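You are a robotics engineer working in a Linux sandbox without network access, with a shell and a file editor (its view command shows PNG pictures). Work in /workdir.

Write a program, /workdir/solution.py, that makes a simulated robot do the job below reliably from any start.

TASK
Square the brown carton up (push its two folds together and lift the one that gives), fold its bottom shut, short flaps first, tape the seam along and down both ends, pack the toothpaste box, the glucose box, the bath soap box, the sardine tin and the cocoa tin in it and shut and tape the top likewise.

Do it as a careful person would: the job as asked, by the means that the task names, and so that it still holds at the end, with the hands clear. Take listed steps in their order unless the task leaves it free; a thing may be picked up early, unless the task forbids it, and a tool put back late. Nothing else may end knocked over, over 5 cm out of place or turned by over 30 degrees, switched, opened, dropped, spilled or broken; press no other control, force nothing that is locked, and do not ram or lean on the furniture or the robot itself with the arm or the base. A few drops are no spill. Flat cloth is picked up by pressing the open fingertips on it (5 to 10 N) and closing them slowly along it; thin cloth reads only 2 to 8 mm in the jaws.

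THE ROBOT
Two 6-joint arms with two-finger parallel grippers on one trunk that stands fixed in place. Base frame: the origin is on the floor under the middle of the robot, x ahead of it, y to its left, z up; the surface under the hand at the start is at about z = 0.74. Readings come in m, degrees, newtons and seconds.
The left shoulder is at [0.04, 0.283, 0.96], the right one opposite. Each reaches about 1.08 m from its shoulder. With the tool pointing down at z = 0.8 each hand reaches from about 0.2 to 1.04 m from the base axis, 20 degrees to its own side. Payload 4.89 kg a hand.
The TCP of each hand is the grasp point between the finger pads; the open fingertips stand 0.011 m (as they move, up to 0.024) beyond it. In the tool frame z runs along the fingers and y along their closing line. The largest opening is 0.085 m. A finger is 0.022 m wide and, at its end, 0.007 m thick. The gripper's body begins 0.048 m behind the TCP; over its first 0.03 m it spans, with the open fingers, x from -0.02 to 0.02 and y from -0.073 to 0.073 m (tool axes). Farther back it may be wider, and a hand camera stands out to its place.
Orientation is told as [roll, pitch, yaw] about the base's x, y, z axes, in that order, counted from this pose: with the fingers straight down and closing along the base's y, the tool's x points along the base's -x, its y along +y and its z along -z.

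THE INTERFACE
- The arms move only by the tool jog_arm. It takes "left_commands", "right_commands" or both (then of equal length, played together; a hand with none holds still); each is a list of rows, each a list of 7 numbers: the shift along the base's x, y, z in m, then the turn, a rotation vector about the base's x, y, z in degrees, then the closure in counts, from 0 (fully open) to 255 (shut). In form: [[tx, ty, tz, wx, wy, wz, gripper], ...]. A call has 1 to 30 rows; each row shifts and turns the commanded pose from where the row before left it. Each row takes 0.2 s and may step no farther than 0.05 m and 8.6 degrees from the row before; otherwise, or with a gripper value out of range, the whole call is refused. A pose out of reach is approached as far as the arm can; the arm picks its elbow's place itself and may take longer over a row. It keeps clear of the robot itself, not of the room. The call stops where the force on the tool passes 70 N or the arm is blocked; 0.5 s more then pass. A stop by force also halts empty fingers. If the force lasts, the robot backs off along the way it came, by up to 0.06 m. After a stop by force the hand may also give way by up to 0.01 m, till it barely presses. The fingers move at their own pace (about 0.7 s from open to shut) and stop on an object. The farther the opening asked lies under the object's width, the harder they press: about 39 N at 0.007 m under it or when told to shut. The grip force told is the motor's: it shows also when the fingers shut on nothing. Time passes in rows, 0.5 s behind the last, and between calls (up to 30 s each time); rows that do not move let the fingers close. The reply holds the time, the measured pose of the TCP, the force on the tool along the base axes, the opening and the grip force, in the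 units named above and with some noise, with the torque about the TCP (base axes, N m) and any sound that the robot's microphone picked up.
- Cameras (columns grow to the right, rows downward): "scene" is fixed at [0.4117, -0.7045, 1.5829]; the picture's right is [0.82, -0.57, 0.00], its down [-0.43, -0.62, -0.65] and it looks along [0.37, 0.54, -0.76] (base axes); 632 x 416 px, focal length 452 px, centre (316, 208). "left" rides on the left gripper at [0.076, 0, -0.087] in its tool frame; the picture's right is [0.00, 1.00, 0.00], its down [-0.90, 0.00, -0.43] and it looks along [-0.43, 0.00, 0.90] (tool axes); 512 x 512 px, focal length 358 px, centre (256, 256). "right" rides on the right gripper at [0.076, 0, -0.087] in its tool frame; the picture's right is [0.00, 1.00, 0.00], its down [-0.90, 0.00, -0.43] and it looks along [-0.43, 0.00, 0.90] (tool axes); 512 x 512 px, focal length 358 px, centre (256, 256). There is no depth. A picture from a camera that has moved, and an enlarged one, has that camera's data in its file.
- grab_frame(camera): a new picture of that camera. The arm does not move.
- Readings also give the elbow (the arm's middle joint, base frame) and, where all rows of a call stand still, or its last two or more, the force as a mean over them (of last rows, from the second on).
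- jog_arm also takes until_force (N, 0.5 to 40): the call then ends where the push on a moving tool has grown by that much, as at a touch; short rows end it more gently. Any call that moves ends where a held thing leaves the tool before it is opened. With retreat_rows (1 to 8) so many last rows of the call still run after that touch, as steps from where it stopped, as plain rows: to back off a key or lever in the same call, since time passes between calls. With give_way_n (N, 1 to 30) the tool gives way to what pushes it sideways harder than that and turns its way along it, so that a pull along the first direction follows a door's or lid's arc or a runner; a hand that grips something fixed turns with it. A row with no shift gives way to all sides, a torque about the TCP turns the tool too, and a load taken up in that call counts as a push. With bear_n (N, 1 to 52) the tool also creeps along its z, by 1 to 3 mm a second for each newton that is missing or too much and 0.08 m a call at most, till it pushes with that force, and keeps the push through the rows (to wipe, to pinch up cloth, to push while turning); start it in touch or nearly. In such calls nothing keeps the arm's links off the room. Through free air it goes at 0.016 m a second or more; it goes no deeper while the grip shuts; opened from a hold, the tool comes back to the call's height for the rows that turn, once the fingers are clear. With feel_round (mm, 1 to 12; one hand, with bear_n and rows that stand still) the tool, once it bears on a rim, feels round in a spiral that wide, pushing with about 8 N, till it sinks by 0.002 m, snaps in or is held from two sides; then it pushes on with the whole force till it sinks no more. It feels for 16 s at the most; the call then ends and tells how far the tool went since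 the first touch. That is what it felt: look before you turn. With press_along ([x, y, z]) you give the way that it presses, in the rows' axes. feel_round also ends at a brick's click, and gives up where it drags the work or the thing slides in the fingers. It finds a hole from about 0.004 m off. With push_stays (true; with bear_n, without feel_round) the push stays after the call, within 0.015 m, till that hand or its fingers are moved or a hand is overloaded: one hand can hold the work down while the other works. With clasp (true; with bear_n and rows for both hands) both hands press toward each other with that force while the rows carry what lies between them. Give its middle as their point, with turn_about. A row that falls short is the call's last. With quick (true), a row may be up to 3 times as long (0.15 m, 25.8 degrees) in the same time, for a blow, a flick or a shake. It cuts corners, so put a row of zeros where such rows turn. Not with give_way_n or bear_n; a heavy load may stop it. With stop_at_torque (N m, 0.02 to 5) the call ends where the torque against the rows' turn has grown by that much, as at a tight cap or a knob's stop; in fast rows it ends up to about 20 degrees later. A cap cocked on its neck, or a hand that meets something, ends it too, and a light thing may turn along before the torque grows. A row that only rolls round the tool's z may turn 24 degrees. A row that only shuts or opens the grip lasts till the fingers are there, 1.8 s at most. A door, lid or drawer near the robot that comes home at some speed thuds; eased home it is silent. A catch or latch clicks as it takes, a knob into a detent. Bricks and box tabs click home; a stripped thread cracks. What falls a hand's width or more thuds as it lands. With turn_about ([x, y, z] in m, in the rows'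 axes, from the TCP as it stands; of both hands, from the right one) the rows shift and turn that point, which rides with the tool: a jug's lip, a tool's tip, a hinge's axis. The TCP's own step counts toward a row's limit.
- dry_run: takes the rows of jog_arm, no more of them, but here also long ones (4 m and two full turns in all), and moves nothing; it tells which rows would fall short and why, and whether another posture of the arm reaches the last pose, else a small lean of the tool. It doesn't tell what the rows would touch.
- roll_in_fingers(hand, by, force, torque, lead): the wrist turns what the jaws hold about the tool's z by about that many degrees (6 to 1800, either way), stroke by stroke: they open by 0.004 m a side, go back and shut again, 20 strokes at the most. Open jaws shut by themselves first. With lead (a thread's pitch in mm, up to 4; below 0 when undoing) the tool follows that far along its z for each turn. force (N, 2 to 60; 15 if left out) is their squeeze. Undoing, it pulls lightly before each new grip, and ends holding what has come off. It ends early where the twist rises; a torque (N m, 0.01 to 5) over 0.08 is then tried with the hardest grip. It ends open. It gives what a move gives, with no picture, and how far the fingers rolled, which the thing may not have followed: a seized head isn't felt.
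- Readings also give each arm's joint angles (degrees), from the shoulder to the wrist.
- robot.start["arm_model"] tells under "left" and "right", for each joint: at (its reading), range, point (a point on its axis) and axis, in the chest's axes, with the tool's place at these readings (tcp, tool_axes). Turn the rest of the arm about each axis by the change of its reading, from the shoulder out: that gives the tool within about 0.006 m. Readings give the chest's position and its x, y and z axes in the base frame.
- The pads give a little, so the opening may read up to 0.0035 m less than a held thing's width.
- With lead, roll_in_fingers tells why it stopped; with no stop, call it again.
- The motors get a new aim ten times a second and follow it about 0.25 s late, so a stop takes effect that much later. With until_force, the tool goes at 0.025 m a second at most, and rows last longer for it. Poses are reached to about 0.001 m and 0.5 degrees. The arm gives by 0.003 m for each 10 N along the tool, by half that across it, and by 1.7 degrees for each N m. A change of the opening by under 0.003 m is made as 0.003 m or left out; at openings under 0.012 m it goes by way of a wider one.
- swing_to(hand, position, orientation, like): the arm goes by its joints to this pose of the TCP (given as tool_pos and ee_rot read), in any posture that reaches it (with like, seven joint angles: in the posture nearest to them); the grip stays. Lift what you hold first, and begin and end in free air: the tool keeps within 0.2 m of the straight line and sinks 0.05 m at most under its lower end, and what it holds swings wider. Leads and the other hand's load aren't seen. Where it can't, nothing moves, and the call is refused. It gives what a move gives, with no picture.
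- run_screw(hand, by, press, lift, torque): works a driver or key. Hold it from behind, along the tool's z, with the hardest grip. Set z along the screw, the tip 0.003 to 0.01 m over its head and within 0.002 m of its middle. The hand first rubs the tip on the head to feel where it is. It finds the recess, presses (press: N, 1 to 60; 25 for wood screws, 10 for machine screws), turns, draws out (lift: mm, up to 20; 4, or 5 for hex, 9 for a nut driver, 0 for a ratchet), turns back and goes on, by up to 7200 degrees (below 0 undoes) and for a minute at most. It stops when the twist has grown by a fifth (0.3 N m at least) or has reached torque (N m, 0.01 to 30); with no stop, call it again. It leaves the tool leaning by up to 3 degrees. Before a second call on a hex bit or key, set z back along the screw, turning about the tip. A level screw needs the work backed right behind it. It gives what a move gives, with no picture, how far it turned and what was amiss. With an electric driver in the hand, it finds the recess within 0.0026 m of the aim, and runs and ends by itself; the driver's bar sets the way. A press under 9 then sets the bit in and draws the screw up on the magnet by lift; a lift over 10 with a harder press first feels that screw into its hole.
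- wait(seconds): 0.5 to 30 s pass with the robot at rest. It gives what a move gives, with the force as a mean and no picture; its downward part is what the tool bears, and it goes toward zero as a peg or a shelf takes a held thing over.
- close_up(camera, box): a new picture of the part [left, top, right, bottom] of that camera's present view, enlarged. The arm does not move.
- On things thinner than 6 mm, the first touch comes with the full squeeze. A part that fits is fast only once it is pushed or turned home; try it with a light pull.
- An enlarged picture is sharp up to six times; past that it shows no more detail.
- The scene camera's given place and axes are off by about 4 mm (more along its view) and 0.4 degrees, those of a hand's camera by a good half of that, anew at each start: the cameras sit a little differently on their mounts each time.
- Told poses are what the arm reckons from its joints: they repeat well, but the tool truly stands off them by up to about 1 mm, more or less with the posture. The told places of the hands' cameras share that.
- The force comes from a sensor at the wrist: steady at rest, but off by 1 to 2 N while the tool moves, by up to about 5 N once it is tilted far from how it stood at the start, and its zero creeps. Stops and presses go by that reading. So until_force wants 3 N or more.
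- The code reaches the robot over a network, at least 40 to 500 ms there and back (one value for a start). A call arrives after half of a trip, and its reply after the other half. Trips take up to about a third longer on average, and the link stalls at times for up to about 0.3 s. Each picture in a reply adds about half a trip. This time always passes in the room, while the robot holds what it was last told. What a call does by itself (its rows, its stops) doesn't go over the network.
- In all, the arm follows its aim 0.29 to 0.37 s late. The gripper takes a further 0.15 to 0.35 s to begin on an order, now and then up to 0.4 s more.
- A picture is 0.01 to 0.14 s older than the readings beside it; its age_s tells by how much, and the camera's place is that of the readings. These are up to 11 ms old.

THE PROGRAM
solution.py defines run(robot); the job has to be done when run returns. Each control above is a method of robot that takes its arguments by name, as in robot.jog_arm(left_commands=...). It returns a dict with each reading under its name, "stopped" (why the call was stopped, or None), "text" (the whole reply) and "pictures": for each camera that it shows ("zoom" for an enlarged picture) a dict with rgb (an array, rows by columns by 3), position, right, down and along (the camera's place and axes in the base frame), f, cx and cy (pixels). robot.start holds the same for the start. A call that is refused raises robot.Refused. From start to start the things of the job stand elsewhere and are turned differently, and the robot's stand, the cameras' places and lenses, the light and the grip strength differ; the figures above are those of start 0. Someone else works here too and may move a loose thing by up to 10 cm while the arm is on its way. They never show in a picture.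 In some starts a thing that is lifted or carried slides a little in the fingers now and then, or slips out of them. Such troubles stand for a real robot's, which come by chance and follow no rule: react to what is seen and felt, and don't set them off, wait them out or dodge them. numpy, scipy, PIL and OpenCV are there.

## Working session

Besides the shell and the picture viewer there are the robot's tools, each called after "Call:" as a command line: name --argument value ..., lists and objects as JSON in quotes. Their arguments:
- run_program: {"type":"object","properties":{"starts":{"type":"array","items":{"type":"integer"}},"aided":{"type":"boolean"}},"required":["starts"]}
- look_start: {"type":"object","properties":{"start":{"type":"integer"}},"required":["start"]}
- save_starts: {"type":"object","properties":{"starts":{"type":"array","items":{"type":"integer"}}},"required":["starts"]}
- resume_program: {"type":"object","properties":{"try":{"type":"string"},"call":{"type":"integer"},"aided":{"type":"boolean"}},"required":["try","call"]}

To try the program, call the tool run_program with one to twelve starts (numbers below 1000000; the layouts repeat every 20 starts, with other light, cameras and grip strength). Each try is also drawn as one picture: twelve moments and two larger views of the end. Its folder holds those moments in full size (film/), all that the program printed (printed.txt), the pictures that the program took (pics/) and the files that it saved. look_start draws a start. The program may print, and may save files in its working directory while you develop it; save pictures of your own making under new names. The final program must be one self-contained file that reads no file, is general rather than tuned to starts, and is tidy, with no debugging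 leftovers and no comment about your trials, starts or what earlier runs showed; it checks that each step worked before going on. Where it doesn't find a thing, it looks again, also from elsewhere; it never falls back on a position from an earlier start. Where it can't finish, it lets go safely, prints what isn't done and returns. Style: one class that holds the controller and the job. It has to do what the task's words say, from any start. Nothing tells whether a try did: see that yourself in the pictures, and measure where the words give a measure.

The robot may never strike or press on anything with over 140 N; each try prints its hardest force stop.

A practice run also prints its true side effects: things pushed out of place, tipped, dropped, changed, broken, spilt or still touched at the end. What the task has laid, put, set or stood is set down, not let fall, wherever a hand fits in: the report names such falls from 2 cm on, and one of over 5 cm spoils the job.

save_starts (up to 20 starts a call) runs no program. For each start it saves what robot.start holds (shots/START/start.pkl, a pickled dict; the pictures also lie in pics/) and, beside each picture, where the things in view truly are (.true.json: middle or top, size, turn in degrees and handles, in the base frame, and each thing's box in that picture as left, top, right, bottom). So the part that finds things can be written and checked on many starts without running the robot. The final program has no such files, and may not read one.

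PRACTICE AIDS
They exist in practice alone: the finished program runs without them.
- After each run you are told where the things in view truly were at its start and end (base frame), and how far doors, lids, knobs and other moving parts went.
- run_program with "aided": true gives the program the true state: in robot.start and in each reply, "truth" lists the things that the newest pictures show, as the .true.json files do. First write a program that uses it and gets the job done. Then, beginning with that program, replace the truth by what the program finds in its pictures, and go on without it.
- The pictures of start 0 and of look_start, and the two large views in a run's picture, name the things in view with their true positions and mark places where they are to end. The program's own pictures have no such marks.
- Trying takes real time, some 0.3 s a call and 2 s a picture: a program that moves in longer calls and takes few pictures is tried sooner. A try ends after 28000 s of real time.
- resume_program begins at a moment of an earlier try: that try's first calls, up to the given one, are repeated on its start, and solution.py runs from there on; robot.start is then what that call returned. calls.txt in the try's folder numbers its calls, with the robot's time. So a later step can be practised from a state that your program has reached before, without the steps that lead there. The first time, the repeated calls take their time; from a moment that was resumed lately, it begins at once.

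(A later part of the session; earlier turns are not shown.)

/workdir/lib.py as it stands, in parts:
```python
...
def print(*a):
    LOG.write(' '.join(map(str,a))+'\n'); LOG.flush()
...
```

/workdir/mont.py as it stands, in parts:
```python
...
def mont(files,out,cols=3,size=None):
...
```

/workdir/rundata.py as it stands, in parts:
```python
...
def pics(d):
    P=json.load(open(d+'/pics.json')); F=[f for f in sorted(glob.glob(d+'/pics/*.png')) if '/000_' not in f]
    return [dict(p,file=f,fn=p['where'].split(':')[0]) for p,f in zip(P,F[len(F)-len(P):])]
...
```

```bash
cd /workdir && cat src/c_motion.py
```

```text
class CartonPacker:
    """The controller and the job. A step that cannot go on raises RuntimeError."""

    def __init__(self, robot):
        self.robot = robot
        self.reading = dict(robot.start)
        self.aim = {hand: (*self.measured(hand), OPEN) for hand in SIDE}
        self.places = {}
        self.packed = []
        self.carton = None
        self.hinge = None
        self.work_place = None
        self.near_edge = self.left_edge = None
        self.fixed = np.zeros((0, 2))
        self.gun_home = None
        self.gun_in_hand = None

    # ---------------------------------------------------------------- arms

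    def measured(self, hand):
        rotation = Rotation.from_euler("xyz", self.reading[hand + "_ee_rot"], degrees=True).as_matrix()
        return np.array(self.reading[hand + "_tool_pos"]), rotation @ down(0)

    def force(self, hand):
        return np.array(self.reading[hand + "_wrist_force"])

    def width(self, hand):
        return self.reading[hand + "_grip_width"]

    def rows(self, ways, step, sweep):
        """Rows for jog_arm that take the hands through their poses together, and the pose that each leads to."""
        rows, leads_to = {hand: [] for hand in ways}, []
        last = {hand: self.aim[hand] for hand in ways}
        for index, goals in enumerate(zip(*ways.values())):
            legs = {hand: (last[hand][0], lean_and_heading(last[hand][1], hand), goal[0], lean_and_heading(goal[1], hand))
                    for hand, goal in zip(ways, goals)}
            count = max(max(np.linalg.norm(end - start) / step,
                            (np.hypot(*(turned - turning)[:2]) + abs(turned[2] - turning[2])) / sweep)
                        for start, turning, end, turned in legs.values())
            count = max(1, int(np.ceil(count - 1e-6)))
            leads_to += [index] * count
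            for hand, goal in zip(ways, goals):
                start, turning, end, turned = legs[hand]
                closure = int(np.interp(goal[2], [0, 0.02, 0.038, OPEN], [255, 200, 140, 0]))
                rotation = last[hand][1]
                for angles in np.linspace(turning, turned, count + 1)[1:]:
                    following = turn([angles[0], angles[1], 0], 1.0) @ down(angles[2])
                    twist = Rotation.from_matrix(following @ rotation.T).as_rotvec(degrees=True)
                    rows[hand].append([*map(float, (end - start) / count), *map(float, twist), closure])
                    rotation = following
                last[hand] = goal
        return rows, leads_to

    def move(self, ways, step=0.045, sweep=8.4, guard=None):
        """Takes each hand through its list of poses. With a guard (N), tells whether it ended at a touch."""
        rows, leads_to = self.rows(ways, step, sweep)
        options = {"until_force": guard} if guard else {}
        gripping = [hand for hand in SIDE if self.aim[hand][2] == SHUT and self.width(hand) > 0.0015]
        for first in range(0, len(leads_to), 30):
            reply = self.robot.jog_arm(**{hand + "_commands": rows[hand][first:first + 30] for hand in rows}, **options)
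            self.reading.update(reply)
            stop = reply["stopped"] or ""
            if not stop and "out of reach" not in reply["text"]:
                continue
            row = re.search(r"row (\d+)", stop)
            index = leads_to[min(first + int(row[1]), len(leads_to)) - 1] if row else -1
            for hand in SIDE if stop else ways:
                self.aim[hand] = (*self.measured(hand), ways[hand][index][2] if hand in ways else self.aim[hand][2])
            if guard and "as much as was asked" in stop:
                return True
            if "left the tool" in stop and not any(hand + " hand" in stop for hand in gripping):
                return self.move({hand: way[index:] for hand, way in ways.items()}, step, sweep, guard)
            raise RuntimeError(stop or "a pose is out of reach")
        self.aim.update({hand: ways[hand][-1] for hand in ways})
        return False

    def fly(self, ways, **pace):
        """A move that ends in free air, where the aims are set right by the readings."""
        self.move(ways, **pace)
        for hand in ways:
            self.aim[hand] = (*self.measured(hand), self.aim[hand][2])

    def travel(self, goals, height=TRAVEL_HEIGHT):
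        """Up to that height, across and down to a pose in free air."""
        ways = {}
        for hand, goal in goals.items():
            start = self.aim[hand]
            ways[hand] = [shifted(start, Z * max(0.0, height - start[0][2])),
                          shifted(goal, Z * max(0.0, height - goal[0][2])), goal]
        self.fly(ways)

    def set_opening(self, hand, opening):
        self.move({hand: [shifted(self.aim[hand], 0, opening)]})

    def press(self, directions, force, farthest, rest=None):
        """Steps the hands along their directions till each pushes with that force; gives the ways gone."""
        rest = rest or {hand: self.force(hand) for hand in directions}
        gone = dict.fromkeys(directions, 0.0)
        while max(gone.values()) < farthest:
            missing = {hand: force - (rest[hand] - self.force(hand)) @ way for hand, way in directions.items()}
            if max(missing.values()) < 0.15 * force:
                return gone
            steps = {hand: float(np.clip(missing[hand] / STIFFNESS, 0.0, 0.004)) for hand in directions}
            self.move({hand: [shifted(self.aim[hand], steps[hand] * way)] for hand, way in directions.items()})
            gone = {hand: gone[hand] + steps[hand] for hand in gone}
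        raise RuntimeError("nothing is where a hand should press")

    def park(self, *hands):
        self.travel({hand: (np.array([0.45, 0.35 if hand == "left" else -0.62, TRAVEL_HEIGHT]), down(0), OPEN)
                     for hand in hands})

    def picture(self, camera):
        return read_view(self.robot.grab_frame(camera=camera)["pictures"][camera], self.width(camera))
```

```bash
cd /workdir && cat src/d_look.py src/e_carton.py
```

```text
    # ---------------------------------------------------------------- looking

    def viewpoint(self, hand, out, height):
        return self.at(0, SIDE[hand] * out, height), self.side_rotation(hand, 20), OPEN

    def survey(self):
        views = []
        for x, height, lean in ((0.45, 1.24, 0), (0.68, 1.2, 5)):
            self.fly({hand: [(np.array([x, y, height]), turn(Y, lean) @ down(0), OPEN)]
                      for hand, y in (("left", 0.11), ("right", -0.45))})
            views += [self.picture(hand) for hand in SIDE]
        self.see_survey(views)

    def find_flat(self):
        self.travel({hand: self.viewpoint(hand, 0.17, 0.2) for hand in SIDE}, height=0.92)
        self.see_carton("flat", [self.picture(hand) for hand in SIDE])

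    def find_carton(self, state):
        height = {"lying": 0.177, "bottom": 0.273, "taped": 0.19, "top": 0.191, "done": 0.11}[state]
        self.travel({hand: self.viewpoint(hand, 0.22, height + 0.11) for hand in SIDE}, height=TABLE + height + 0.08)
        self.see_carton(state, [self.picture(hand) for hand in SIDE])

    def find_shut_carton(self):
        self.fly({"right": [self.viewpoint("right", 0.18, self.hinge + 0.11)]})
        self.see_carton("shut", [self.picture("right")])

    def watch_carton(self):
        self.see_carton("top", [self.picture("right")])

    def find_gun(self):
        self.see_thing("tape gun", [self.picture("right")])

    def find_goods(self, name):
        self.see_thing(name, [self.picture("left")])

    def see_thing(self, name, views):
        place, quality = locate(views, LOOKS[name], shape(name), 0.05, self.on_the_table, self.places[name])
        self.match[name] = quality
        if quality < 0.6:
            raise RuntimeError(f"the {name} is not seen")
        self.places[name] = place

    def note_gun(self):
        self.picture("right")

    def check_gun(self):
        self.picture("right")

    def slide_in_hand(self, name):
        self.picture("left")
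        return np.zeros(3)

    def on_the_table(self, grid):
        return (grid[..., 0] > self.near_edge) & (grid[..., 1] < self.left_edge) & (grid[..., 0] < self.near_edge + 0.7)

    def see_survey(self, views):
        grid = table_grid(0.0)
        free = np.max([sample(showing(view, "table"), pixels(view, grid), 0) for view in views], axis=0) > 0.5
        free = ndimage.binary_opening(free, iterations=2)
        self.near_edge = grid[np.argmax(free.sum(1) > 60), 0, 0]
        self.left_edge = grid[0, np.flatnonzero(free.sum(0) > 30)[-1], 1]
        self.match = {}
        flat = [block(FLAT_U, FLAT_V, 0.002, 0.011)]
        self.carton, self.match['flat'] = locate(views, LOOKS["carton"], flat, 0.2, self.on_the_table)
        self.carton[2] = wrap(self.carton[2], 180)
        for name in ("tape gun", *GOODS):
            self.places[name], self.match[name] = locate(views, LOOKS[name], shape(name), 0.05, self.on_the_table)
        known = [on_table(self.carton, flat[0])] + [
            on_table(self.places[name], np.vstack([footprint(name) * [1, 1, 0] + [0, 0, z]
                                                   for z in (0, GOODS[name][0][2] if name in GOODS else 0.058)]))
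            for name in self.places]
        for view in views:
            bare = showing(view, "table").astype(np.uint8)
            for points in known:
                cv2.fillConvexPoly(bare, cv2.convexHull(pixels(view, points).astype(np.int32)), 1)
            free |= sample(bare, pixels(view, grid), 0) > 0.5
        right_edge = grid[0, np.argmax(free.sum(0) > 30), 1]
        taken = ndimage.binary_opening(~free & self.on_the_table(grid) & (grid[..., 1] > right_edge), iterations=2)
        self.fixed = grid[taken & ~ndimage.binary_erosion(taken, iterations=2)][:, :2]

    # ---------------------------------------------------------------- squaring and turning the carton

    def axes(self):
        return turn(Z, self.carton[2])

    def at(self, u, v, height):
        return on_table(self.carton, [u, v, height])

    def side_rotation(self, hand, lean, pitch=0.0):
        """The tool at an end of the carton, closing along u and leaning outward, its camera outside."""
        side = SIDE[hand]
        return self.axes() @ turn(Y, pitch) @ turn(X, -side * lean) @ down(-90 * side)

    def slide_flat(self, goal):
        """Draws the flat carton to a place with a fingertip of each hand on it."""
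        def tips(place, height):
            return {hand: touching(turn(Z, place[2] - 25 * side) @ turn(Y, -22) @ down(0), SHUT,
                                   on_table(place, [0, 0.13 * side, height]), Z, gap=0) for hand, side in SIDE.items()}

        start = self.carton.copy()
        self.travel(tips(start, 0.05), height=0.9)
        self.move({hand: [pose] for hand, pose in tips(start, 0.017).items()}, step=0.02)
        gone = self.press({hand: -Z for hand in SIDE}, 6.0, 0.02)
        count = int(apart(start, goal) / 0.015) + 2
        path = [tips(place, 0.017) for place in np.linspace(start, goal, count)[1:]]
        self.move({hand: [shifted(poses[hand], -gone[hand] * Z) for poses in path] for hand in SIDE})
        self.fly({hand: [pose] for hand, pose in tips(goal, 0.06).items()})
        self.carton = np.array(goal, float)

    def square_up(self):
        """Pushes the two folds together, lifts the right one and carries it over, so that the walls stay up."""
        opening, radius = 0.038, 0.17
        u, v = self.axes().T[:2]
        upright = {hand: self.side_rotation(hand, 0) for hand in SIDE}
        beside = {hand: (self.at(0, side * (FLAT_V + 0.019), 0.0245), upright[hand], opening) for hand, side in SIDE.items()}
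        self.travel({hand: shifted(pose, 0.05 * Z) for hand, pose in beside.items()}, height=0.9)
        if self.move({hand: [pose] for hand, pose in beside.items()}, guard=6):
            raise RuntimeError("a hand met something beside the folds")
        if not self.move({"right": [shifted(beside["right"], 0.04 * v)]}, step=0.005, guard=6):
            raise RuntimeError("the folds are not between the hands")
        touch = self.aim["right"]
        rest = self.force("right")
        corner = np.array([-0.011, 0, 0.023])
        left_fold = self.aim["left"][0] + upright["left"] @ corner
        right_fold = touch[0] + upright["right"] @ corner

        def left_pose(angle):
            lean = np.interp(angle, [50, 110], [0, 35])
            rotation = self.side_rotation("left", lean)
            point = left_fold - np.interp(angle, [20, 90], [0, 0.085]) * v + 0.022 * np.sin(np.radians(lean)) * Z
            return point - rotation @ corner, rotation, opening

        def right_pose(angle):
            rotation = self.side_rotation("right", -np.interp(angle, [65, 110], [0, 45]))
            along = np.interp(angle, [10, 14, 18, 26], [0.012, 0.0085, 0.005, 0]) - np.interp(angle, [20, 90], [0, 0.085])
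            point = (right_fold + (along + radius * (1 - np.cos(np.radians(angle)))) * v
                     + radius * np.sin(np.radians(angle)) * Z)
            return point - rotation @ (corner - (0.007 + min(0.010, 0.0003 * angle)) * Z), rotation, opening

        def swing(*angles):
            self.move({"left": [left_pose(a) for a in angles], "right": [right_pose(a) for a in angles]})

        self.move({"right": [shifted(touch, 0.006 * v), shifted(touch, 0.006 * v + 0.015 * Z)]})
        for squeeze in (0.024, 0.031):
            self.move({"right": [shifted(touch, squeeze * v + 0.015 * Z)] * 2}, step=0.004)
            swing(10, 14, 18, 22, 26, 30)
            if (rest - self.force("right")) @ v < 16:
                break
            swing(26, 22, 18, 14, 10)
        else:
            raise RuntimeError("the folds do not give")
        swing(35, 40, 50, 60, 70, 80, 90, 100, 110)
        off = self.aim["left"]
        self.fly({"left": [shifted(off, 0.03 * (v + Z)), shifted(off, 0.12 * v + 0.12 * Z)]})
        self.move({"right": [right_pose(a) for a in (115, 120)]})
        rest = self.force("right")
        for angle in range(123, 150, 2):
            self.move({"right": [right_pose(angle)]})
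            if np.linalg.norm(self.force("right") - rest) > 5:
                break
        self.reading.update(self.robot.wait(seconds=3))
        self.move({"right": [right_pose(a) for a in range(angle - 5, 75, -8)]})
        self.fly({"right": [shifted(self.aim["right"], -0.05 * v + 0.03 * Z)]})

    def tip_over(self, stance, next_stance, goal):
        """Clasps the carton by its end walls, tips it a quarter turn away from the robot and sets it down."""
        def clasp(place, height, pitch, half_gap):
            self.carton = np.array(place, float)
            poses = {}
            for hand, side in SIDE.items():
                rotation = self.side_rotation(hand, 30, pitch)
                poses[hand] = self.at(0, side * half_gap, height) - rotation @ [-0.011, 0, 0.011], rotation, OPEN
            return poses

        def follow(*states, **pace):
            path = [clasp(*state) for state in states]
            self.move({hand: [poses[hand] for poses in path] for hand in SIDE}, **pace)

        start, low, landing = self.carton.copy(), MIDDLE[stance], MIDDLE[next_stance]
        high = 0.115 if next_stance == "top" else 0.17
        near = clasp(start, low, -45, 0.15)
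        self.fly({hand: [shifted(pose, 0.05 * Z + 0.02 * SIDE[hand] * self.axes()[:, 1]), pose] for hand, pose in near.items()})
        rest = {hand: self.force(hand) for hand in SIDE}
        follow((start, low, -45, 0.132), step=0.02)
        for half_gap in np.arange(0.121, 0.110, -0.002):
            follow((start, low, -45, half_gap), step=0.006)
            squeeze = sum(side * (self.force(hand) - rest[hand]) @ self.axes()[:, 1] for hand, side in SIDE.items()) / 2
            if squeeze > 11:
                break
        else:
            follow((start, low, -45, 0.15))
            raise RuntimeError("the carton is not between the hands")
        count = int(apart(start, goal) / 0.025) + 2
        follow((start, high, -45, half_gap), *[(place, high, -45, half_gap) for place in np.linspace(start, goal, count)[1:]],
               *[(goal, high, pitch, half_gap) for pitch in np.linspace(-39, 45, 15)],
               (goal, landing + 0.008, 45, half_gap), step=0.025)
        follow((goal, landing - 0.008, 45, half_gap), step=0.003, guard=4)
        self.move({hand: [shifted(self.aim[hand], 0.012 * side * self.axes()[:, 1])] for hand, side in SIDE.items()}, step=0.006)
        follow((goal, landing + 0.02, 45, 0.15), (goal, landing + 0.07, 25, 0.18))

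    # ---------------------------------------------------------------- folding the flaps

    def on_flap(self, outward, angle, radius, along):
        """A point on the flap whose wall faces outward (carton axes), and the normal there."""
        outward = np.asarray(outward, float)
        short = abs(outward[1]) > 0
        sine, cosine = np.sin(np.radians(angle)), np.cos(np.radians(angle))
        point = (outward * (HALF_V if short else HALF_U) + (self.hinge - 0.004 * short) * Z
                 + radius * (cosine * Z - sine * outward) + along * (X if short else Y))
        return on_table(self.carton, point), self.axes() @ (cosine * outward + sine * Z)

    def short_flap_pose(self, hand, angle, gap=0.002):
        return touching(self.side_rotation(hand, 42), 0.05, *self.on_flap(SIDE[hand] * Y, angle, 0.044, 0), gap=gap)

    def holder_pose(self, angle):
        """The right hand spread along the seam: one finger on the right flap, the other over the left flap."""
        return touching(self.axes() @ turn(Y, 12) @ down(0), OPEN, *self.on_flap(-Y, angle, 0.076, -0.036), finger=-1)

    def pinch_pose(self, hand, angle, opening):
        """The left hand at the left end of the far flap, or the right hand at the right end of the near one."""
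        side = SIDE[hand]
        return self.on_flap(side * X, angle, 0.068, side * 0.113)[0], self.side_rotation(hand, 58, -side * angle), opening

    def straddle_pose(self, angle, gap=0.002):
        """The left hand at the left end of the seam, with a fingertip for each long flap."""
        point, normal = self.on_flap(X, angle, 0.066, 0.1)
        if angle < 70:
            return touching(self.side_rotation("left", 42), 0.044, point, normal, finger=1, gap=gap)
        across = HALF_U - 0.066 * np.sin(np.radians(angle))
        return touching(self.side_rotation("left", 42), 2 * across - 0.007, point - across * self.axes()[:, 0], Z, gap=gap)

    def pinch_flap(self, hand):
        self.set_opening(hand, SHUT)
        if not 0.0015 < self.width(hand) < 0.008:
            raise RuntimeError("a long flap is not in the fingers")

    def fold_flaps(self):
        """Folds the short flaps, then the long ones, and leaves the left hand holding them down."""
        v = self.axes()[:, 1]
        self.fly({hand: [self.short_flap_pose(hand, 0, 0.03)] for hand in SIDE})
        self.move({hand: [self.short_flap_pose(hand, a) for a in (0, 10, 20, 32, 45, 58, 71, 84, 97)] for hand in SIDE})
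        self.move({"right": [self.short_flap_pose("right", 75), self.short_flap_pose("right", 50),
                             shifted(self.short_flap_pose("right", 50), 0.08 * Z - 0.02 * v),
                             shifted(self.holder_pose(50), 0.07 * Z), self.holder_pose(45)]})
        self.move({"right": [self.holder_pose(a) for a in (56, 68, 79, 90)]})

        ready = self.pinch_pose("left", 0, 0.04)
        self.move({"left": [shifted(self.aim["left"], 0.06 * v + 0.04 * Z), backed(ready, 0.06), ready]})
        self.pinch_flap("left")
        self.move({"left": [self.pinch_pose("left", a, SHUT) for a in range(0, 57, 7)]})
        self.move({"right": [shifted(self.holder_pose(90), 0.03 * Z)]}, step=0.015)
        self.move({"left": [self.pinch_pose("left", a, SHUT) for a in (61, 55, 48, 42, 36)]})

        ready = self.pinch_pose("right", 0, 0.04)
        self.move({"right": [shifted(self.holder_pose(90), 0.125 * Z), shifted(backed(ready, 0.08), 0.02 * Z), ready]})
        self.pinch_flap("right")
        self.move({"right": [self.pinch_pose("right", a, SHUT) for a in np.linspace(0, 68, 11)]})

        loose, ready = self.pinch_pose("left", 34, 0.03), self.straddle_pose(22, 0.008)
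        self.move({"left": [loose]})
        self.move({"left": [backed(loose, 0.06), shifted(ready, 0.07 * v), ready]})
        self.move({"left": [self.straddle_pose(a) for a in (30, 40, 50, 60, 68)]})
        loose = self.pinch_pose("right", 64, 0.02)
        self.move({"right": [loose]})
        self.fly({"right": [backed(loose, 0.04), (self.at(-0.03, -0.19, self.hinge + 0.11), self.side_rotation("right", 30), OPEN)]})
        self.move({"left": [self.straddle_pose(a) for a in (76, 83, 90)]})
        self.move({"left": [self.straddle_pose(90, -0.007)]}, step=0.004)
```

```bash
cd /workdir && cat src/f_tape.py src/g_goods.py src/h_job.py src/z_run.py
```

```text
    # ---------------------------------------------------------------- taping

    @staticmethod
    def gun_pose(rotation, gun_point, point, opening=SHUT):
        """The right hand's pose that puts a point of the tape gun, so turned, at that point."""
        return point + rotation @ (GUN_GRIP - gun_point), rotation @ turn(Y, -25) @ down(180), opening

    def lying_gun_pose(self, place, lift=0.0, opening=SHUT):
        return self.gun_pose(turn(Z, place[2]), np.zeros(3), on_table(place, [0, 0, lift]), opening)

    def roller_pose(self, along, height, handle):
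        """The roller on the seam's plane, so high over the hinges; the handle points that many degrees up from +v."""
        rotation = self.axes() @ turn(Y, -90) @ turn(Z, 270 - handle)
        return self.gun_pose(rotation, GUN_ROLLER, self.at(0, along, self.hinge + height))

    def holds_gun(self):
        return abs(self.width("right") - HANDLE_WIDTH) < 0.005

    def take_gun(self):
        for _ in range(4):
            place = self.places["tape gun"]
            self.travel({"right": self.lying_gun_pose(place, 0.13, 0.06)}, height=1.02)
            self.find_gun()
            if apart(place, self.places["tape gun"], 360) < 0.03:
                break
        place = self.places["tape gun"]
        self.gun_home = place.copy() if self.gun_home is None else self.gun_home
        self.fly({"right": [self.lying_gun_pose(place, 0.07, 0.06)]})
        self.move({"right": [self.lying_gun_pose(place, 0, 0.06)]}, step=0.02)
        self.set_opening("right", SHUT)
        if not self.holds_gun():
            raise RuntimeError("the tape gun is not in the fingers")
        self.move({"right": [self.lying_gun_pose(place, 0.03)]}, step=0.015)
        self.note_gun()

    def gun_turning_place(self):
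        return self.at(-0.03, -0.40, 0.33)

    def raise_gun(self):
        """From lying just over the table to upright, with the roller off the right end wall."""
        start, ready = self.aim["right"], self.roller_pose(-HALF_V - 0.04, -TAPE_DOWN, 142)
        above = self.gun_turning_place()
        self.move({"right": [shifted(start, Z * (above[2] - start[0][2])), (above, start[1], SHUT),
                             (above, ready[1], SHUT), ready]})
        self.check_gun()

    def return_gun(self):
        home, above = self.lying_gun_pose(self.gun_home), self.gun_turning_place()
        if abs(self.aim["right"][1][2, 2]) < 0.7:
            self.move({"right": [(above, self.roller_pose(0, 0, 142)[1], SHUT), (above, home[1], SHUT),
                                 shifted(home, Z * (above[2] - home[0][2]))]})
        self.move({"right": [shifted(home, 0.04 * Z), shifted(home, 0.012 * Z)]}, step=0.03)
        self.move({"right": [shifted(home, -0.008 * Z)]}, step=0.004, guard=4)
        self.set_opening("right", 0.06)
        self.fly({"right": [self.lying_gun_pose(self.gun_home, 0.13, 0.06)]})
        self.places["tape gun"], self.gun_home = self.gun_home, None

    def roll(self, path, inward, force, rest, depth):
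        """Rolls through (along, height, handle) steps and holds the push; gives the depth that this takes."""
        for state in path:
            self.move({"right": [shifted(self.roller_pose(*state), depth * inward)]}, step=0.012)
            push = (rest - self.force("right")) @ inward
            depth += float(np.clip((force - push) / STIFFNESS, -0.002, 0.002))
        return depth

    def corner_hold(self):
        """The left hand leaves the seam and pins the carton down by its far left corner."""
        u, v = self.axes().T[:2]
        rotation = self.axes() @ turn(Y, 25) @ turn(X, -20) @ down(-135)
        hold = touching(rotation, SHUT, self.at(0.066, 0.07, self.hinge + CARD / 2), Z, gap=0.003)
        off = shifted(self.aim["left"], 0.03 * (v + Z), 0.05)
        self.fly({"left": [shifted(off, -0.02 * (v + Z), self.aim["left"][2]), off, shifted(off, 0.03 * (u + v)),
                           shifted(off, 0.05 * (u + v), SHUT), shifted(hold, 0.04 * Z + 0.05 * v + 0.02 * u), hold]})
        self.press({"left": -Z}, 20.0, 0.025)

    def tape_seam(self):
        """Runs the gun up the right end, along the seam and down the left end, and cuts the tape."""
        v = self.axes()[:, 1]
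        wall, top, radius = HALF_V + CARD / 2, CARD / 2, ROLLER_RADIUS

        def round_edge(side, inset, handles):
            """Poses that carry the roller round the top edge of an end wall, from that wall up to the top."""
            return [self.roller_pose(side * (wall + radius * np.cos(angle)) + inset * np.cos(angle),
                                     top + radius * np.sin(angle), handle)
                    for angle, handle in zip(np.linspace(0, np.pi / 2, len(handles)), handles)]

        self.move({"right": [self.roller_pose(-wall - radius - 0.006, -TAPE_DOWN, 142)]}, step=0.015)
        rest = self.force("right")
        depth = self.press({"right": v}, 7.5, 0.03)["right"] - 0.006
        depth = self.roll([(-wall - radius, height, 142) for height in np.linspace(-TAPE_DOWN, -0.002, 5)[1:]],
                          v, 7.0, rest, depth)
        inset = depth - 0.003
        self.move({"right": round_edge(-1, inset, np.linspace(142, 65, 7))}, step=0.02, sweep=6)

        rest = self.force("right")
        self.move({"right": [self.roller_pose(-wall + 0.006, top + radius, 65)]})
        depth = self.press({"right": -Z}, 9.0, 0.015, {"right": rest})["right"]
        depth = self.roll([(along, top + radius, 65) for along in np.linspace(-wall, -0.015, 5)[1:]], -Z, 9.0, rest, depth)
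        self.corner_hold()
        self.roll([(along, top + radius, 65) for along in np.linspace(-0.015, wall - 0.002, 6)[1:]], -Z, 9.0, rest, depth)

        self.move({"right": round_edge(1, inset + 0.002, np.linspace(20, 65, 5))[::-1]}, step=0.02, sweep=6)
        rest = self.force("right")
        self.move({"right": [self.roller_pose(wall + radius + inset + 0.002, -0.005, 20)]})
        depth = self.press({"right": -v}, 6.5, 0.02, {"right": rest})["right"] - inset - 0.002
        depth = self.roll([(wall + radius, height, 20) for height in np.linspace(-0.005, -TAPE_DOWN - 0.004, 5)[1:]],
                          -v, 6.5, rest, depth)

        along, height = wall + radius - depth + 0.003, -TAPE_DOWN - 0.004
        self.move({"right": [self.roller_pose(along, height, handle) for handle in (20, 35, 50)]}, sweep=5)
        self.move({"right": [self.roller_pose(along + 0.05, height, 62)]}, step=0.008)
        if "snap" not in self.reading["text"]:
            self.move({"right": [self.roller_pose(along + 0.09, height + 0.02, 75)]}, step=0.008)

    def leave_seam(self):
        u, v = self.axes().T[:2]
        self.fly({"left": [shifted(self.aim["left"], 0.05 * Z + 0.03 * u), shifted(self.aim["left"], 0.14 * Z + 0.08 * u + 0.3 * v)]})
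        self.move({"right": [self.roller_pose(HALF_V + 0.07, 0.05, 65), self.roller_pose(-HALF_V - 0.04, 0.05, 100)]})

    # ---------------------------------------------------------------- goods

    def outline(self, name, place=None):
        return on_table(self.places[name] if place is None else place, footprint(name))[:, :2]

    def others(self, name):
        """Points of everything low on the table but that thing."""
        return np.vstack([self.fixed] + [self.outline(other) for other in self.places if other != name])

    def carton_zone(self, standing, margin=0.0):
        half_u, half_v = (HALF_U, HALF_V) if standing else (FLAT_U, FLAT_V)
        return self.carton, half_u + margin, half_v + margin

    def grasp_pose(self, name, place, heading, lift=0.0, spare=0.0):
        """The left hand's pose on a good at that place, open by so much more than its width."""
        _, width, height = GOODS[name][0]
        lean, sunk = (19, 0.003) if name == ROUND else (0, 0.002)
        ahead = 0.0 if name == ROUND else HAND_U - GOODS[name][1][0]
        point = on_table((place[0], place[1], heading), [ahead, 0, height - sunk + lift])
        return point, turn(Z, heading) @ turn(Y, -lean) @ down(0), width + spare if spare else SHUT

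    def choose_grasp(self, name, place, standing):
        """The heading and spare opening with which the left hand gets at a good, or None."""
        width = GOODS[name][0][1]
        walls = on_table(self.carton, rectangle(*self.carton_zone(standing)[1:]))[:, :2]
        low = np.vstack([self.others(name), walls])
        tall = np.vstack([self.fixed, walls]) if standing else self.fixed
        wanted = WORK_YAW - 90 * (name == ROUND)
        headings = np.arange(-150, 31, 15) if name == ROUND else wrap(place[2] + np.array([0, 180]))
        for spare in (0.022, 0.012):
            for heading in sorted(headings, key=lambda h: abs(h - wanted)):
                point, rotation, _ = self.grasp_pose(name, place, heading)
                hand = (point[0], point[1], heading)
                if (-170 < heading < 120 and reach("left", point - 0.242 * rotation[:, 2]) < 0.875
                        and room(low, hand, 0.012, (width + spare) / 2 + 0.0125) > 0.002
                        and room(tall, hand, 0.054, 0.072) > 0.008
                        and room(tall, hand, 0.08, 0.04, -0.07 if name == ROUND else -0.025) > 0.008):
                    return heading, spare
        return None

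    def free_place(self, name, keep_out, standing, straight=False):
        """The nearest place on the table where a good is out of the way and can be taken again."""
        place, others = self.places[name], cKDTree(self.others(name))
        grid = [np.array([x, y, place[2]]) for x in np.arange(self.near_edge + 0.06, 0.9, 0.02)
                for y in np.arange(-0.2, self.left_edge - 0.05, 0.02) if 0.33 < reach("left", (x, y)) < 0.84]
        least = min(others.query(self.outline(name))[0].min() - 0.002, 0.004)
        for goal in sorted(grid, key=lambda g: apart(g, place)):
            points = self.outline(name, goal)
            if (points[:, 0].min() > self.near_edge + 0.015 and points[:, 1].max() < self.left_edge - 0.015
                    and all(room(points, *zone) > 0.008 for zone in keep_out + [self.carton_zone(standing, 0.03)])
                    and others.query(np.vstack([points, goal[:2]]))[0].min() > (0.012 if straight else 0.03)
                    and self.choose_grasp(name, goal, standing)
                    and (not straight or all(others.query(self.outline(name, between))[0].min() > least
                                             for between in np.linspace(place, goal, 12)))):
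                return goal
        return None

    def approach_good(self, name, standing):
        """Brings the left hand over a good and finds it from there; gives the grasp, or None if there is none."""
        for _ in range(4):
            place = self.places[name]
            grasp = self.choose_grasp(name, place, standing)
            self.travel({"left": self.grasp_pose(name, place, grasp[0], 0.11, 0.03) if grasp else
                         backed(self.fingertip_pose(name, place, 0), 0.13, OPEN)}, height=1.02 if standing else 0.9)
            self.find_goods(name)
            if apart(place, self.places[name]) < 0.015 or name == ROUND and np.hypot(*(place - self.places[name])[:2]) < 0.015:
                again = self.choose_grasp(name, self.places[name], standing)
                if not again or grasp and abs(again[0] - grasp[0]) < 40:
                    return again
        raise RuntimeError(f"the {name} does not stay where it is seen")

    def take_good(self, name, heading, spare):
        place = self.places[name]
        self.fly({"left": [self.grasp_pose(name, place, heading, 0.045, spare)]})
        if self.move({"left": [self.grasp_pose(name, place, heading, 0, spare)]}, guard=5):
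            raise RuntimeError(f"the fingers met something at the {name}")
        self.set_opening("left", SHUT)
        if abs(self.width("left") - GOODS[name][0][1]) > 0.006:
            raise RuntimeError(f"the {name} is not in the fingers")
        self.move({"left": [self.grasp_pose(name, place, heading, 0.06)]}, step=0.02)

    def lower_good(self, name, resting, spare):
        """Lowers the held good till it rests and lets go; False, still holding it, if it lands too high."""
        self.move({"left": [shifted(resting, -0.008 * Z)]}, guard=4)
        if self.measured("left")[0][2] > resting[0][2] + 0.012:
            return False
        self.set_opening("left", GOODS[name][0][1] + spare)
        return True

    def fingertip_pose(self, name, place, gap):
        """The left hand leaning toward its shoulder, with its shut fingertips over a good."""
        away = place[:2] - ARM_BASE["left"]
        rotation = turn(Z, np.degrees(np.arctan2(away[1], away[0]))) @ turn(Y, -35) @ down(0)
        return touching(rotation, SHUT, on_table(place, [0, 0, GOODS[name][0][2]]), Z, gap=gap)

    def move_good(self, name, keep_out, standing, grasp):
        """Puts a good somewhere free: in the fingers if they get at it, else drawn along under a fingertip."""
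        goal = self.free_place(name, keep_out if grasp else [], standing, straight=not grasp)
        if goal is None:
            raise RuntimeError(f"there is no free place for the {name}")
        place = self.places[name]
        if grasp:
            self.take_good(name, *grasp)
            self.move({"left": [self.grasp_pose(name, goal, grasp[0], lift) for lift in (0.06, 0.015)]}, step=0.035)
            if not self.lower_good(name, self.grasp_pose(name, goal, grasp[0]), grasp[1]):
                raise RuntimeError(f"something is in the way of the {name}")
        else:
            behind = place - 0.008 * (goal - place) / np.hypot(*(goal - place)[:2])
            self.fly({"left": [self.fingertip_pose(name, behind, gap) for gap in (0.04, 0.004)]}, step=0.03)
            self.press({"left": -Z}, 4.0, 0.015)
            self.move({"left": [shifted(self.aim["left"], [*(goal - place)[:2], 0])]}, step=0.012)
        self.places[name] = goal
        self.fly({"left": [shifted(self.aim["left"], 0.05 * Z), backed(self.aim["left"], 0.11)]})

    def pack(self, name):
        """Takes a good from the table and sets it down in its place in the carton."""
        for _ in range(3):
            grasp = self.approach_good(name, True)
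            if grasp:
                break
            self.move_good(name, [], True, None)
        else:
            raise RuntimeError(f"the hand does not get at the {name}")
        self.take_good(name, *grasp)
        u, v, height = GOODS[name][1]

        def resting():
            pose = self.grasp_pose(name, self.at(u, v, 0), self.carton[2] - 90 * (name == ROUND), FLOOR + height)
            return shifted(pose, -pose[1] @ self.slide_in_hand(name))

        rim = TABLE + HINGE["top"] + FLAP + 0.055
        start = self.aim["left"]
        inward = np.array([*(ARM_BASE["left"] - start[0][:2]), 0]) * max(0.0, 1 - 0.8 / reach("left", start[0]))
        self.move({"left": [shifted(start, inward + Z * (rim - start[0][2]))]})
        self.watch_carton()
        inside = resting()
        self.fly({"left": [shifted(inside, Z * (rim - inside[0][2]))]})
        if not self.lower_good(name, inside, 0.008):
            raise RuntimeError(f"the {name} does not go into the carton")
        self.fly({"left": [shifted(self.aim["left"], Z * (rim - self.aim["left"][0][2]))]}, step=0.03)
        del self.places[name]
        self.packed.append(name)

    # ---------------------------------------------------------------- making room

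    def choose_work_place(self):
        """Where the carton is to stand: in reach of both hands, clear of the gun and with few goods in the way."""
        gun = self.outline("tape gun")

        def cost(place):
            lacks = (self.near_edge + 0.135 - place[0], 0.56 - place[0], reach("left", place) - 0.82,
                     0.02 - room(gun, place, 0.16, 0.19), 0.02 - room(self.fixed, place, 0.14, 0.13))
            crowd = sum(room(self.outline(name), place, 0.16, 0.19) < 0 for name in GOODS)
            return 100 * sum(max(0.0, lack) for lack in lacks) + crowd + 2 * apart(place, np.array([0.58, -0.25, WORK_YAW]))

        return min((np.array([x, y, WORK_YAW]) for x in np.arange(0.5, 0.76, 0.01) for y in np.arange(-0.4, 0.0, 0.01)), key=cost)

    @staticmethod
    def squaring_zones(start, goal):
        """Rectangles that the flat carton sweeps on its way to a place, and that the fingers need there."""
        swept = [(place, FLAT_U + 0.004, FLAT_V + 0.004) for place in np.linspace(start, goal, 4)[1:]]
        return swept + [(goal, FLAT_U + 0.004, FLAT_V + 0.014), (goal, 0.04, FLAT_V + 0.038)]

    def choose_squaring_place(self, in_the_way):
        """Where to square the carton up; it stays where it lies if it can."""
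        start, gun = self.carton, self.outline("tape gun")
        goods = [self.outline(name) for name in GOODS if name not in in_the_way]
        kept = np.vstack([gun, self.fixed])

        def cost(place):
            zones = self.squaring_zones(start, place)
            corners = on_table(place, [[-0.06, -FLAT_V, 0], [-0.06, FLAT_V, 0]])
            lacks = (self.near_edge + 0.02 - corners[:, 0].min(), 0.5 - place[0],
                     reach("left", on_table(place, [0, FLAT_V - 0.03, 0])) - 0.85,
                     reach("right", on_table(place, [0, -FLAT_V, 0])) - 0.82,
                     0.04 - room(self.fixed, place, FLAT_U, HALF_V), *(-room(kept, *zone) for zone in zones))
            crowd = sum(any(room(points, *zone) < 0 for zone in zones) for points in goods)
            return 100 * sum(max(0.0, lack) for lack in lacks) + crowd + 0.5 * (apart(place, start) > 0) + 3 * apart(place, start)

        steps = np.arange(-8, 9) * 0.02
        return min((np.array([start[0] + dx, start[1] + dy, yaw]) for yaw in (start[2], start[2] / 2, 0.0)
                    for dx in steps for dy in steps), key=cost)

    def make_room(self):
        """Moves the goods that are in the carton's way, then the flat carton to where the hands have room."""
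        self.work_place = self.choose_work_place()
        zones = [(self.work_place, 0.16, 0.19)]

        def in_the_way():
            return [name for name in GOODS if any(room(self.outline(name), *zone) < 0 for zone in zones)]

        goal = self.choose_squaring_place(in_the_way())
        zones += self.squaring_zones(self.carton, goal)
        for _ in range(2 * len(GOODS)):
            if not in_the_way():
                break
            name = max(in_the_way(), key=lambda n: (bool(self.choose_grasp(n, self.places[n], False)), self.places[n][1]))
            self.move_good(name, zones, False, self.approach_good(name, False))
        if apart(self.carton, goal) > 0.004:
            self.find_flat()
            self.slide_flat(goal)

    # ---------------------------------------------------------------- the job

    def shut_and_tape(self, end):
        self.hinge = HINGE[end]
        self.find_carton(end)
        self.fold_flaps()
        self.find_shut_carton()
        self.take_gun()
        self.raise_gun()
        self.tape_seam()
        self.leave_seam()
        self.return_gun()

    def run(self):
        self.survey()
        self.make_room()
        self.find_flat()
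        self.square_up()
        self.find_carton("lying")
        self.tip_over("lying", "bottom", self.work_place)
        self.shut_and_tape("bottom")
        self.second_half()

    def second_half(self):
        self.find_carton("taped")
        self.tip_over("bottom", "lying", self.work_place)
        self.tip_over("lying", "top", self.work_place)
        self.find_carton("top")
        self.third()

    def third(self):
        self.travel({"right": self.viewpoint("right", 0.30, 0.3)})
        for name in GOODS:
            self.pack(name)
        self.shut_and_tape("top")
        self.find_carton("done")
        self.park(*SIDE)


def run(robot):
    CartonPacker(robot).run()
```

```bash
cd /workdir && cat dev.py x_full.py mk.sh rundata.py res.py lg.sh sub.py mont.py; ls runs
```

```text
import json, traceback, sys, pickle, base64, zlib
np.set_printoptions(precision=4, suppress=True, linewidth=200)
LOG = open('log.txt', 'w')
def log(*a):
    LOG.write(' '.join(map(str, a)) + '\n'); LOG.flush()
def mm(v): return '(' + ','.join(f'{x*1000:.0f}' for x in v) + ')'
class Spy:
    def __init__(s, robot):
        s.robot = robot; s.start = robot.start; s.Refused = robot.Refused; s.T = {}; s.now = {}; s.n = 0; s.pics = []; s.take(robot.start); s.job = None
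    def dump(s):
        with open('states.pkl', 'ab') as f: pickle.dump((s.n, {k: v for k, v in s.job.__dict__.items() if k not in ('robot', 'reading', 'fixed')}, s.T), f)
        if len(s.job.fixed): np.save('fixed.npy', s.job.fixed)
    def take(s, r):
        t = r.get('truth')
        if t:
            t = t['things'] if isinstance(t, dict) else t
            s.now = {x['name'].replace('brown carton ', ''): x for x in t}; s.T.update(s.now)
        return r
    def where(s):
        f = sys._getframe(2); names = []
        while f and len(names) < 6:
            if f.f_code.co_name not in ('move', 'fly', 'follow', '<dictcomp>', '<listcomp>', 'picture', 'set_opening', 'travel'): names.append(f'{f.f_code.co_name}:{f.f_lineno}')
            f = f.f_back
        return names[0]
    def state(s):
        o = []
        for n, t in sorted(s.now.items()):
            k = ''.join(w[0] for w in n.split())
            if 'now' in t and k not in ('bw', 'rw') and abs(t['now'] - (90 if k == 'lw' else 0)) > 1.5: o.append(f"{k}={t['now']:.0f}")
            elif n == 'brown carton': o.append(f"C{mm(t['centre'])}y{t['yaw']+90:.0f}t{t['tilt']}")
        return ' '.join(o)
    def jog_arm(s, **k):
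        s.dump(); r = s.take(s.robot.jog_arm(**k)); s.n += 1
        o = f"{s.n} [{r['time_s']:.0f}] {s.where()}"
        for h in SIDE:
            if h + '_commands' in k or np.linalg.norm(r[h + '_wrist_force']) > 5:
                o += f" {h[0].upper()}{mm(r[h+'_tool_pos'])} F(" + ','.join(f'{x:.1f}' for x in r[h + '_wrist_force']) + f") w{r[h+'_grip_width']*1000:.0f}"
                if h == 'right' and abs(r['right_grip_width'] - .022) < .004: o += f" M{np.linalg.norm(r['right_ft_torque']):.2f}"
        if r['stopped']: o += ' STOP ' + r['stopped'][11:75]
        ex = [l for l in r['text'].split('\n') if not l.startswith(('stops so', 'left_', 'right_', 'time_s', 'chest', 'left j', 'right j', 'stopped'))]
        log(o, ('## ' + ' / '.join(ex)[:230]) if ex else '', s.state()); return r
    def grab_frame(s, camera):
        s.dump(); r = s.take(s.robot.grab_frame(camera=camera)); s.n += 1
        s.pics.append(dict(n=s.n, camera=camera, where=s.where(), truth=s.now, position=list(map(float, r['pictures'][camera]['position'])),
                           carton=None if s.job.carton is None else list(map(float, s.job.carton)), hinge=s.job.hinge,
                           pose={h: [list(map(float, s.job.reading[h + '_tool_pos'])), list(map(float, s.job.reading[h + '_ee_rot'])), float(s.job.width(h))] for h in SIDE}))
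        json.dump(s.pics, open('pics.json', 'w')); return r
    def __getattr__(s, name):
        def call(**k):
            s.dump(); s.n += 1; return s.take(getattr(s.robot, name)(**k))
        return call
NAMES = {'tape gun': 'red tape gun'}
def true_place(T, name):
    t = T[NAMES.get(name, name)]; return np.array([*t['centre'][:2], t['yaw']], float)
def true_carton(T, state):
    t = T['brown carton']; yaw = wrap(t['yaw'] + 90, 180); Q = turn(Z, yaw); c = np.array(t['centre'])
    if state == 'flat': c = c - .085 * Q[:, 1]
    elif state == 'lying': c = c - .085 * np.cos(np.radians(T['left wall']['now'])) * Q[:, 1]
    else: c = c + .087 * Q[:, 0] * (1 if c[2] > .84 else -1)
    return np.array([c[0], c[1], yaw])
class Aided(CartonPacker):
    def see_survey(s, views):
        super().see_survey(views); T = s.robot.T
        log('   survey', s.near_edge, s.left_edge, 'flat', s.carton, ' '.join(f"{n[:4]}{err(T, n, p)}{s.match[n]:.2f}" for n, p in s.places.items()))
    def see_carton(s, state, views):
        old = s.carton; s.carton = true_carton(s.robot.T, state); log('   carton', state, s.carton, 'was', old)
    def see_thing(s, name, views):
        try: super().see_thing(name, views)
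        finally: log('   thing', name, s.places[name], err(s.robot.T, name, s.places[name]), f'{s.match[name]:.2f}')
    def watch_carton(s): super().watch_carton(); goods_state(s)
    def find_carton(s, state): super().find_carton(state); state == 'top' and goods_state(s)
def err(T, n, p):
    if NAMES.get(n, n) not in T: return '?'
    t = true_place(T, n); return mm([p[0] - t[0], p[1] - t[1], 0 if 'cocoa' in n else wrap(p[2] - t[2], 360 if 'gun' in n else 180) / 1000])
def goods_state(job):
    for n, t in job.robot.now.items():
        if n in GOODS and job.carton is not None: log('     ', n, mm((np.array(t['centre']) - job.at(0, 0, 0)) @ job.axes()), wrap(t['yaw'] - job.carton[2], 180), t['tilt'])
def begin(robot, cls, state=None):
    spy = Spy(robot); job = cls(spy); spy.job = job
    if state:
        spy.n, d, T = pickle.loads(zlib.decompress(base64.b64decode(state))); job.__dict__.update(d); spy.T = {**T, **spy.T}
    return job
def guarded(f):
    try: f()
    except Exception: log(traceback.format_exc()); print(traceback.format_exc()[-300:])
def run(robot):
    guarded(begin(robot, Aided).run)
#!/bin/bash
# ./mk.sh [extra files]  -> solution.py ; without arguments the final program
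cat src/[a-h]_*.py > main.py
if [ $# -eq 0 ]; then cat main.py src/z_run.py > solution.py; else cat main.py layouts.py dev.py "$@" > solution.py; fi
python3 -m py_compile solution.py && date
import json,glob,numpy as np,vis
from main import *
def true_carton(T, state):
    t = T['brown carton']; yaw = wrap(t['yaw'] + 90, 180); Q = turn(Z, yaw); c = np.array(t['centre'])
    if state == 'flat': c = c - .085 * Q[:, 1]
    elif state == 'lying': c = c - .085 * np.cos(np.radians(T['left wall']['now'] if 'left wall' in T else 90)) * Q[:, 1]
    else: c = c + .087 * Q[:, 0] * (1 if c[2] > .84 else -1)
    return np.array([c[0], c[1], yaw])
def pics(d):
    P=json.load(open(d+'/pics.json')); F=[f for f in sorted(glob.glob(d+'/pics/*.png')) if '/000_' not in f]
    return [dict(p,file=f,fn=p['where'].split(':')[0]) for p,f in zip(P,F[len(F)-len(P):])]
def view(p): return read_view(vis.load(p['file']),p['pose'][p['camera']][2])
# res.py rundir call -> layouts.py holding the job's state after that call
import sys,pickle,base64,zlib,numpy as np,glob
D=glob.glob(f'runs/{sys.argv[1]}*')[0]; n=int(sys.argv[2]); f=open(D+'/states.pkl','rb')
while True:
    k,d,T=pickle.load(f)
    if k==n: break
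d['fixed']=np.load(D+'/fixed.npy')
open('layouts.py','w').write('STATE = %r\n'%base64.b64encode(zlib.compress(pickle.dumps((k,d,T)))).decode())
print(D,k); print([l for l in open(D+'/calls.txt') if l.split()[0].rstrip(':.')==str(n)][:1])
#!/bin/bash
# lg.sh RUN START from to
awk -v a=${3:-0} -v b=${4:-9999} '{ if ($1 ~ /^[0-9]+$/ && $2 ~ /^\[/) n=$1; if (n>=a && n<=b && $0 !~ /^  (File|  [a-z~^]|  +[~^])|^Traceback/) print }' runs/$1_start$2/log.txt | grep -v "^    [a-z ~^]" | cut -c1-${W:-210}
def sub(f,a,b):
    t=open(f).read(); assert t.count(a)==1,(f,a,t.count(a)); open(f,'w').write(t.replace(a,b))
import sys
from PIL import Image, ImageDraw
def mont(files,out,cols=3,size=None):
    ims=[Image.open(f).convert('RGB') for f in files]
    if size: ims=[i.resize((size,int(i.height*size/i.width)),Image.LANCZOS) for i in ims]
    w=max(i.width for i in ims);h=max(i.height for i in ims)
    cols=min(cols,len(ims))
    W=Image.new('RGB',(w*cols,h*((len(ims)+cols-1)//cols)))
    for k,(i,f) in enumerate(zip(ims,files)):
        ImageDraw.Draw(i).text((3,3),f.split('/')[-1],fill=(255,255,0))
        W.paste(i,((k%cols)*w,(k//cols)*h))
    W.save(out)
if __name__=='__main__':
    mont(sys.argv[4:],sys.argv[1],int(sys.argv[2]),int(sys.argv[3]) or None)
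002_start3
003_start17
004_start7
005_start7
006_start7
007_start7
008_start7
009_start7
010_start7
011_start7
012_start7
013_start7
014_start7
015_start7
016_start7
017_start0
017_start1
017_start2
017_start3
017_start4
017_start5
017_start6
017_start7
017_start8
017_start9
018_start7
019_start10
019_start11
019_start12
019_start13
019_start14
019_start15
019_start16
019_start17
019_start18
019_start19
020_start0
020_start14
020_start2
020_start7
021_start0
021_start14
021_start2
021_start7
022_start0
022_start14
022_start7
022_start9
```

```bash
cd /workdir && python3 -c "
from rundata import *
for d in ['022_start0','022_start7','022_start9','022_start14','021_start2','021_start14']:
    P=pics('runs/'+d)
    print(d,[(p['n'],p['fn'][5:],p['camera'][0]) for p in P if 'carton' in p['fn'] or 'flat' in p['fn']])
P=pics('runs/022_start0')
import mont
mont.mont([p['file'] for p in P if p['fn'] in('find_flat','find_carton','find_shut_carton')],'tmp/m.png',5,330)
"
```

```text
022_start0 [(28, 'flat', 'l'), (29, 'flat', 'r'), (42, 'flat', 'l'), (43, 'flat', 'r'), (62, 'carton', 'l'), (63, 'carton', 'r'), (74, 'carton', 'l'), (75, 'carton', 'r'), (97, 'shut_carton', 'r'), (159, 'carton', 'l'), (160, 'carton', 'r'), (178, 'carton', 'l'), (179, 'carton', 'r'), (198, '_carton', 'r'), (211, '_carton', 'r'), (224, '_carton', 'r'), (237, '_carton', 'r'), (250, '_carton', 'r'), (257, 'carton', 'l'), (258, 'carton', 'r'), (279, 'shut_carton', 'r'), (352, 'carton', 'l'), (353, 'carton', 'r')]
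022_start7 [(18, 'flat', 'l'), (19, 'flat', 'r'), (38, 'carton', 'l'), (39, 'carton', 'r'), (49, 'carton', 'l'), (50, 'carton', 'r'), (71, 'shut_carton', 'r'), (139, 'carton', 'l'), (140, 'carton', 'r'), (158, 'carton', 'l'), (159, 'carton', 'r'), (168, '_carton', 'r'), (181, '_carton', 'r')]
022_start9 [(8, 'flat', 'l'), (9, 'flat', 'r'), (24, 'flat', 'l'), (25, 'flat', 'r'), (44, 'carton', 'l'), (45, 'carton', 'r'), (55, 'carton', 'l'), (56, 'carton', 'r'), (77, 'shut_carton', 'r')]
022_start14 [(8, 'flat', 'l'), (9, 'flat', 'r'), (27, 'carton', 'l'), (28, 'carton', 'r'), (38, 'carton', 'l'), (39, 'carton', 'r'), (60, 'shut_carton', 'r'), (130, 'carton', 'l'), (131, 'carton', 'r'), (149, 'carton', 'l'), (150, 'carton', 'r')]
021_start2 [(38, 'flat', 'l'), (39, 'flat', 'r'), (59, 'carton', 'l'), (60, 'carton', 'r'), (70, 'carton', 'l'), (71, 'carton', 'r'), (92, 'shut_carton', 'r')]
021_start14 [(8, 'flat', 'l'), (9, 'flat', 'r'), (29, 'carton', 'l'), (30, 'carton', 'r'), (40, 'carton', 'l'), (41, 'carton', 'r')]
```

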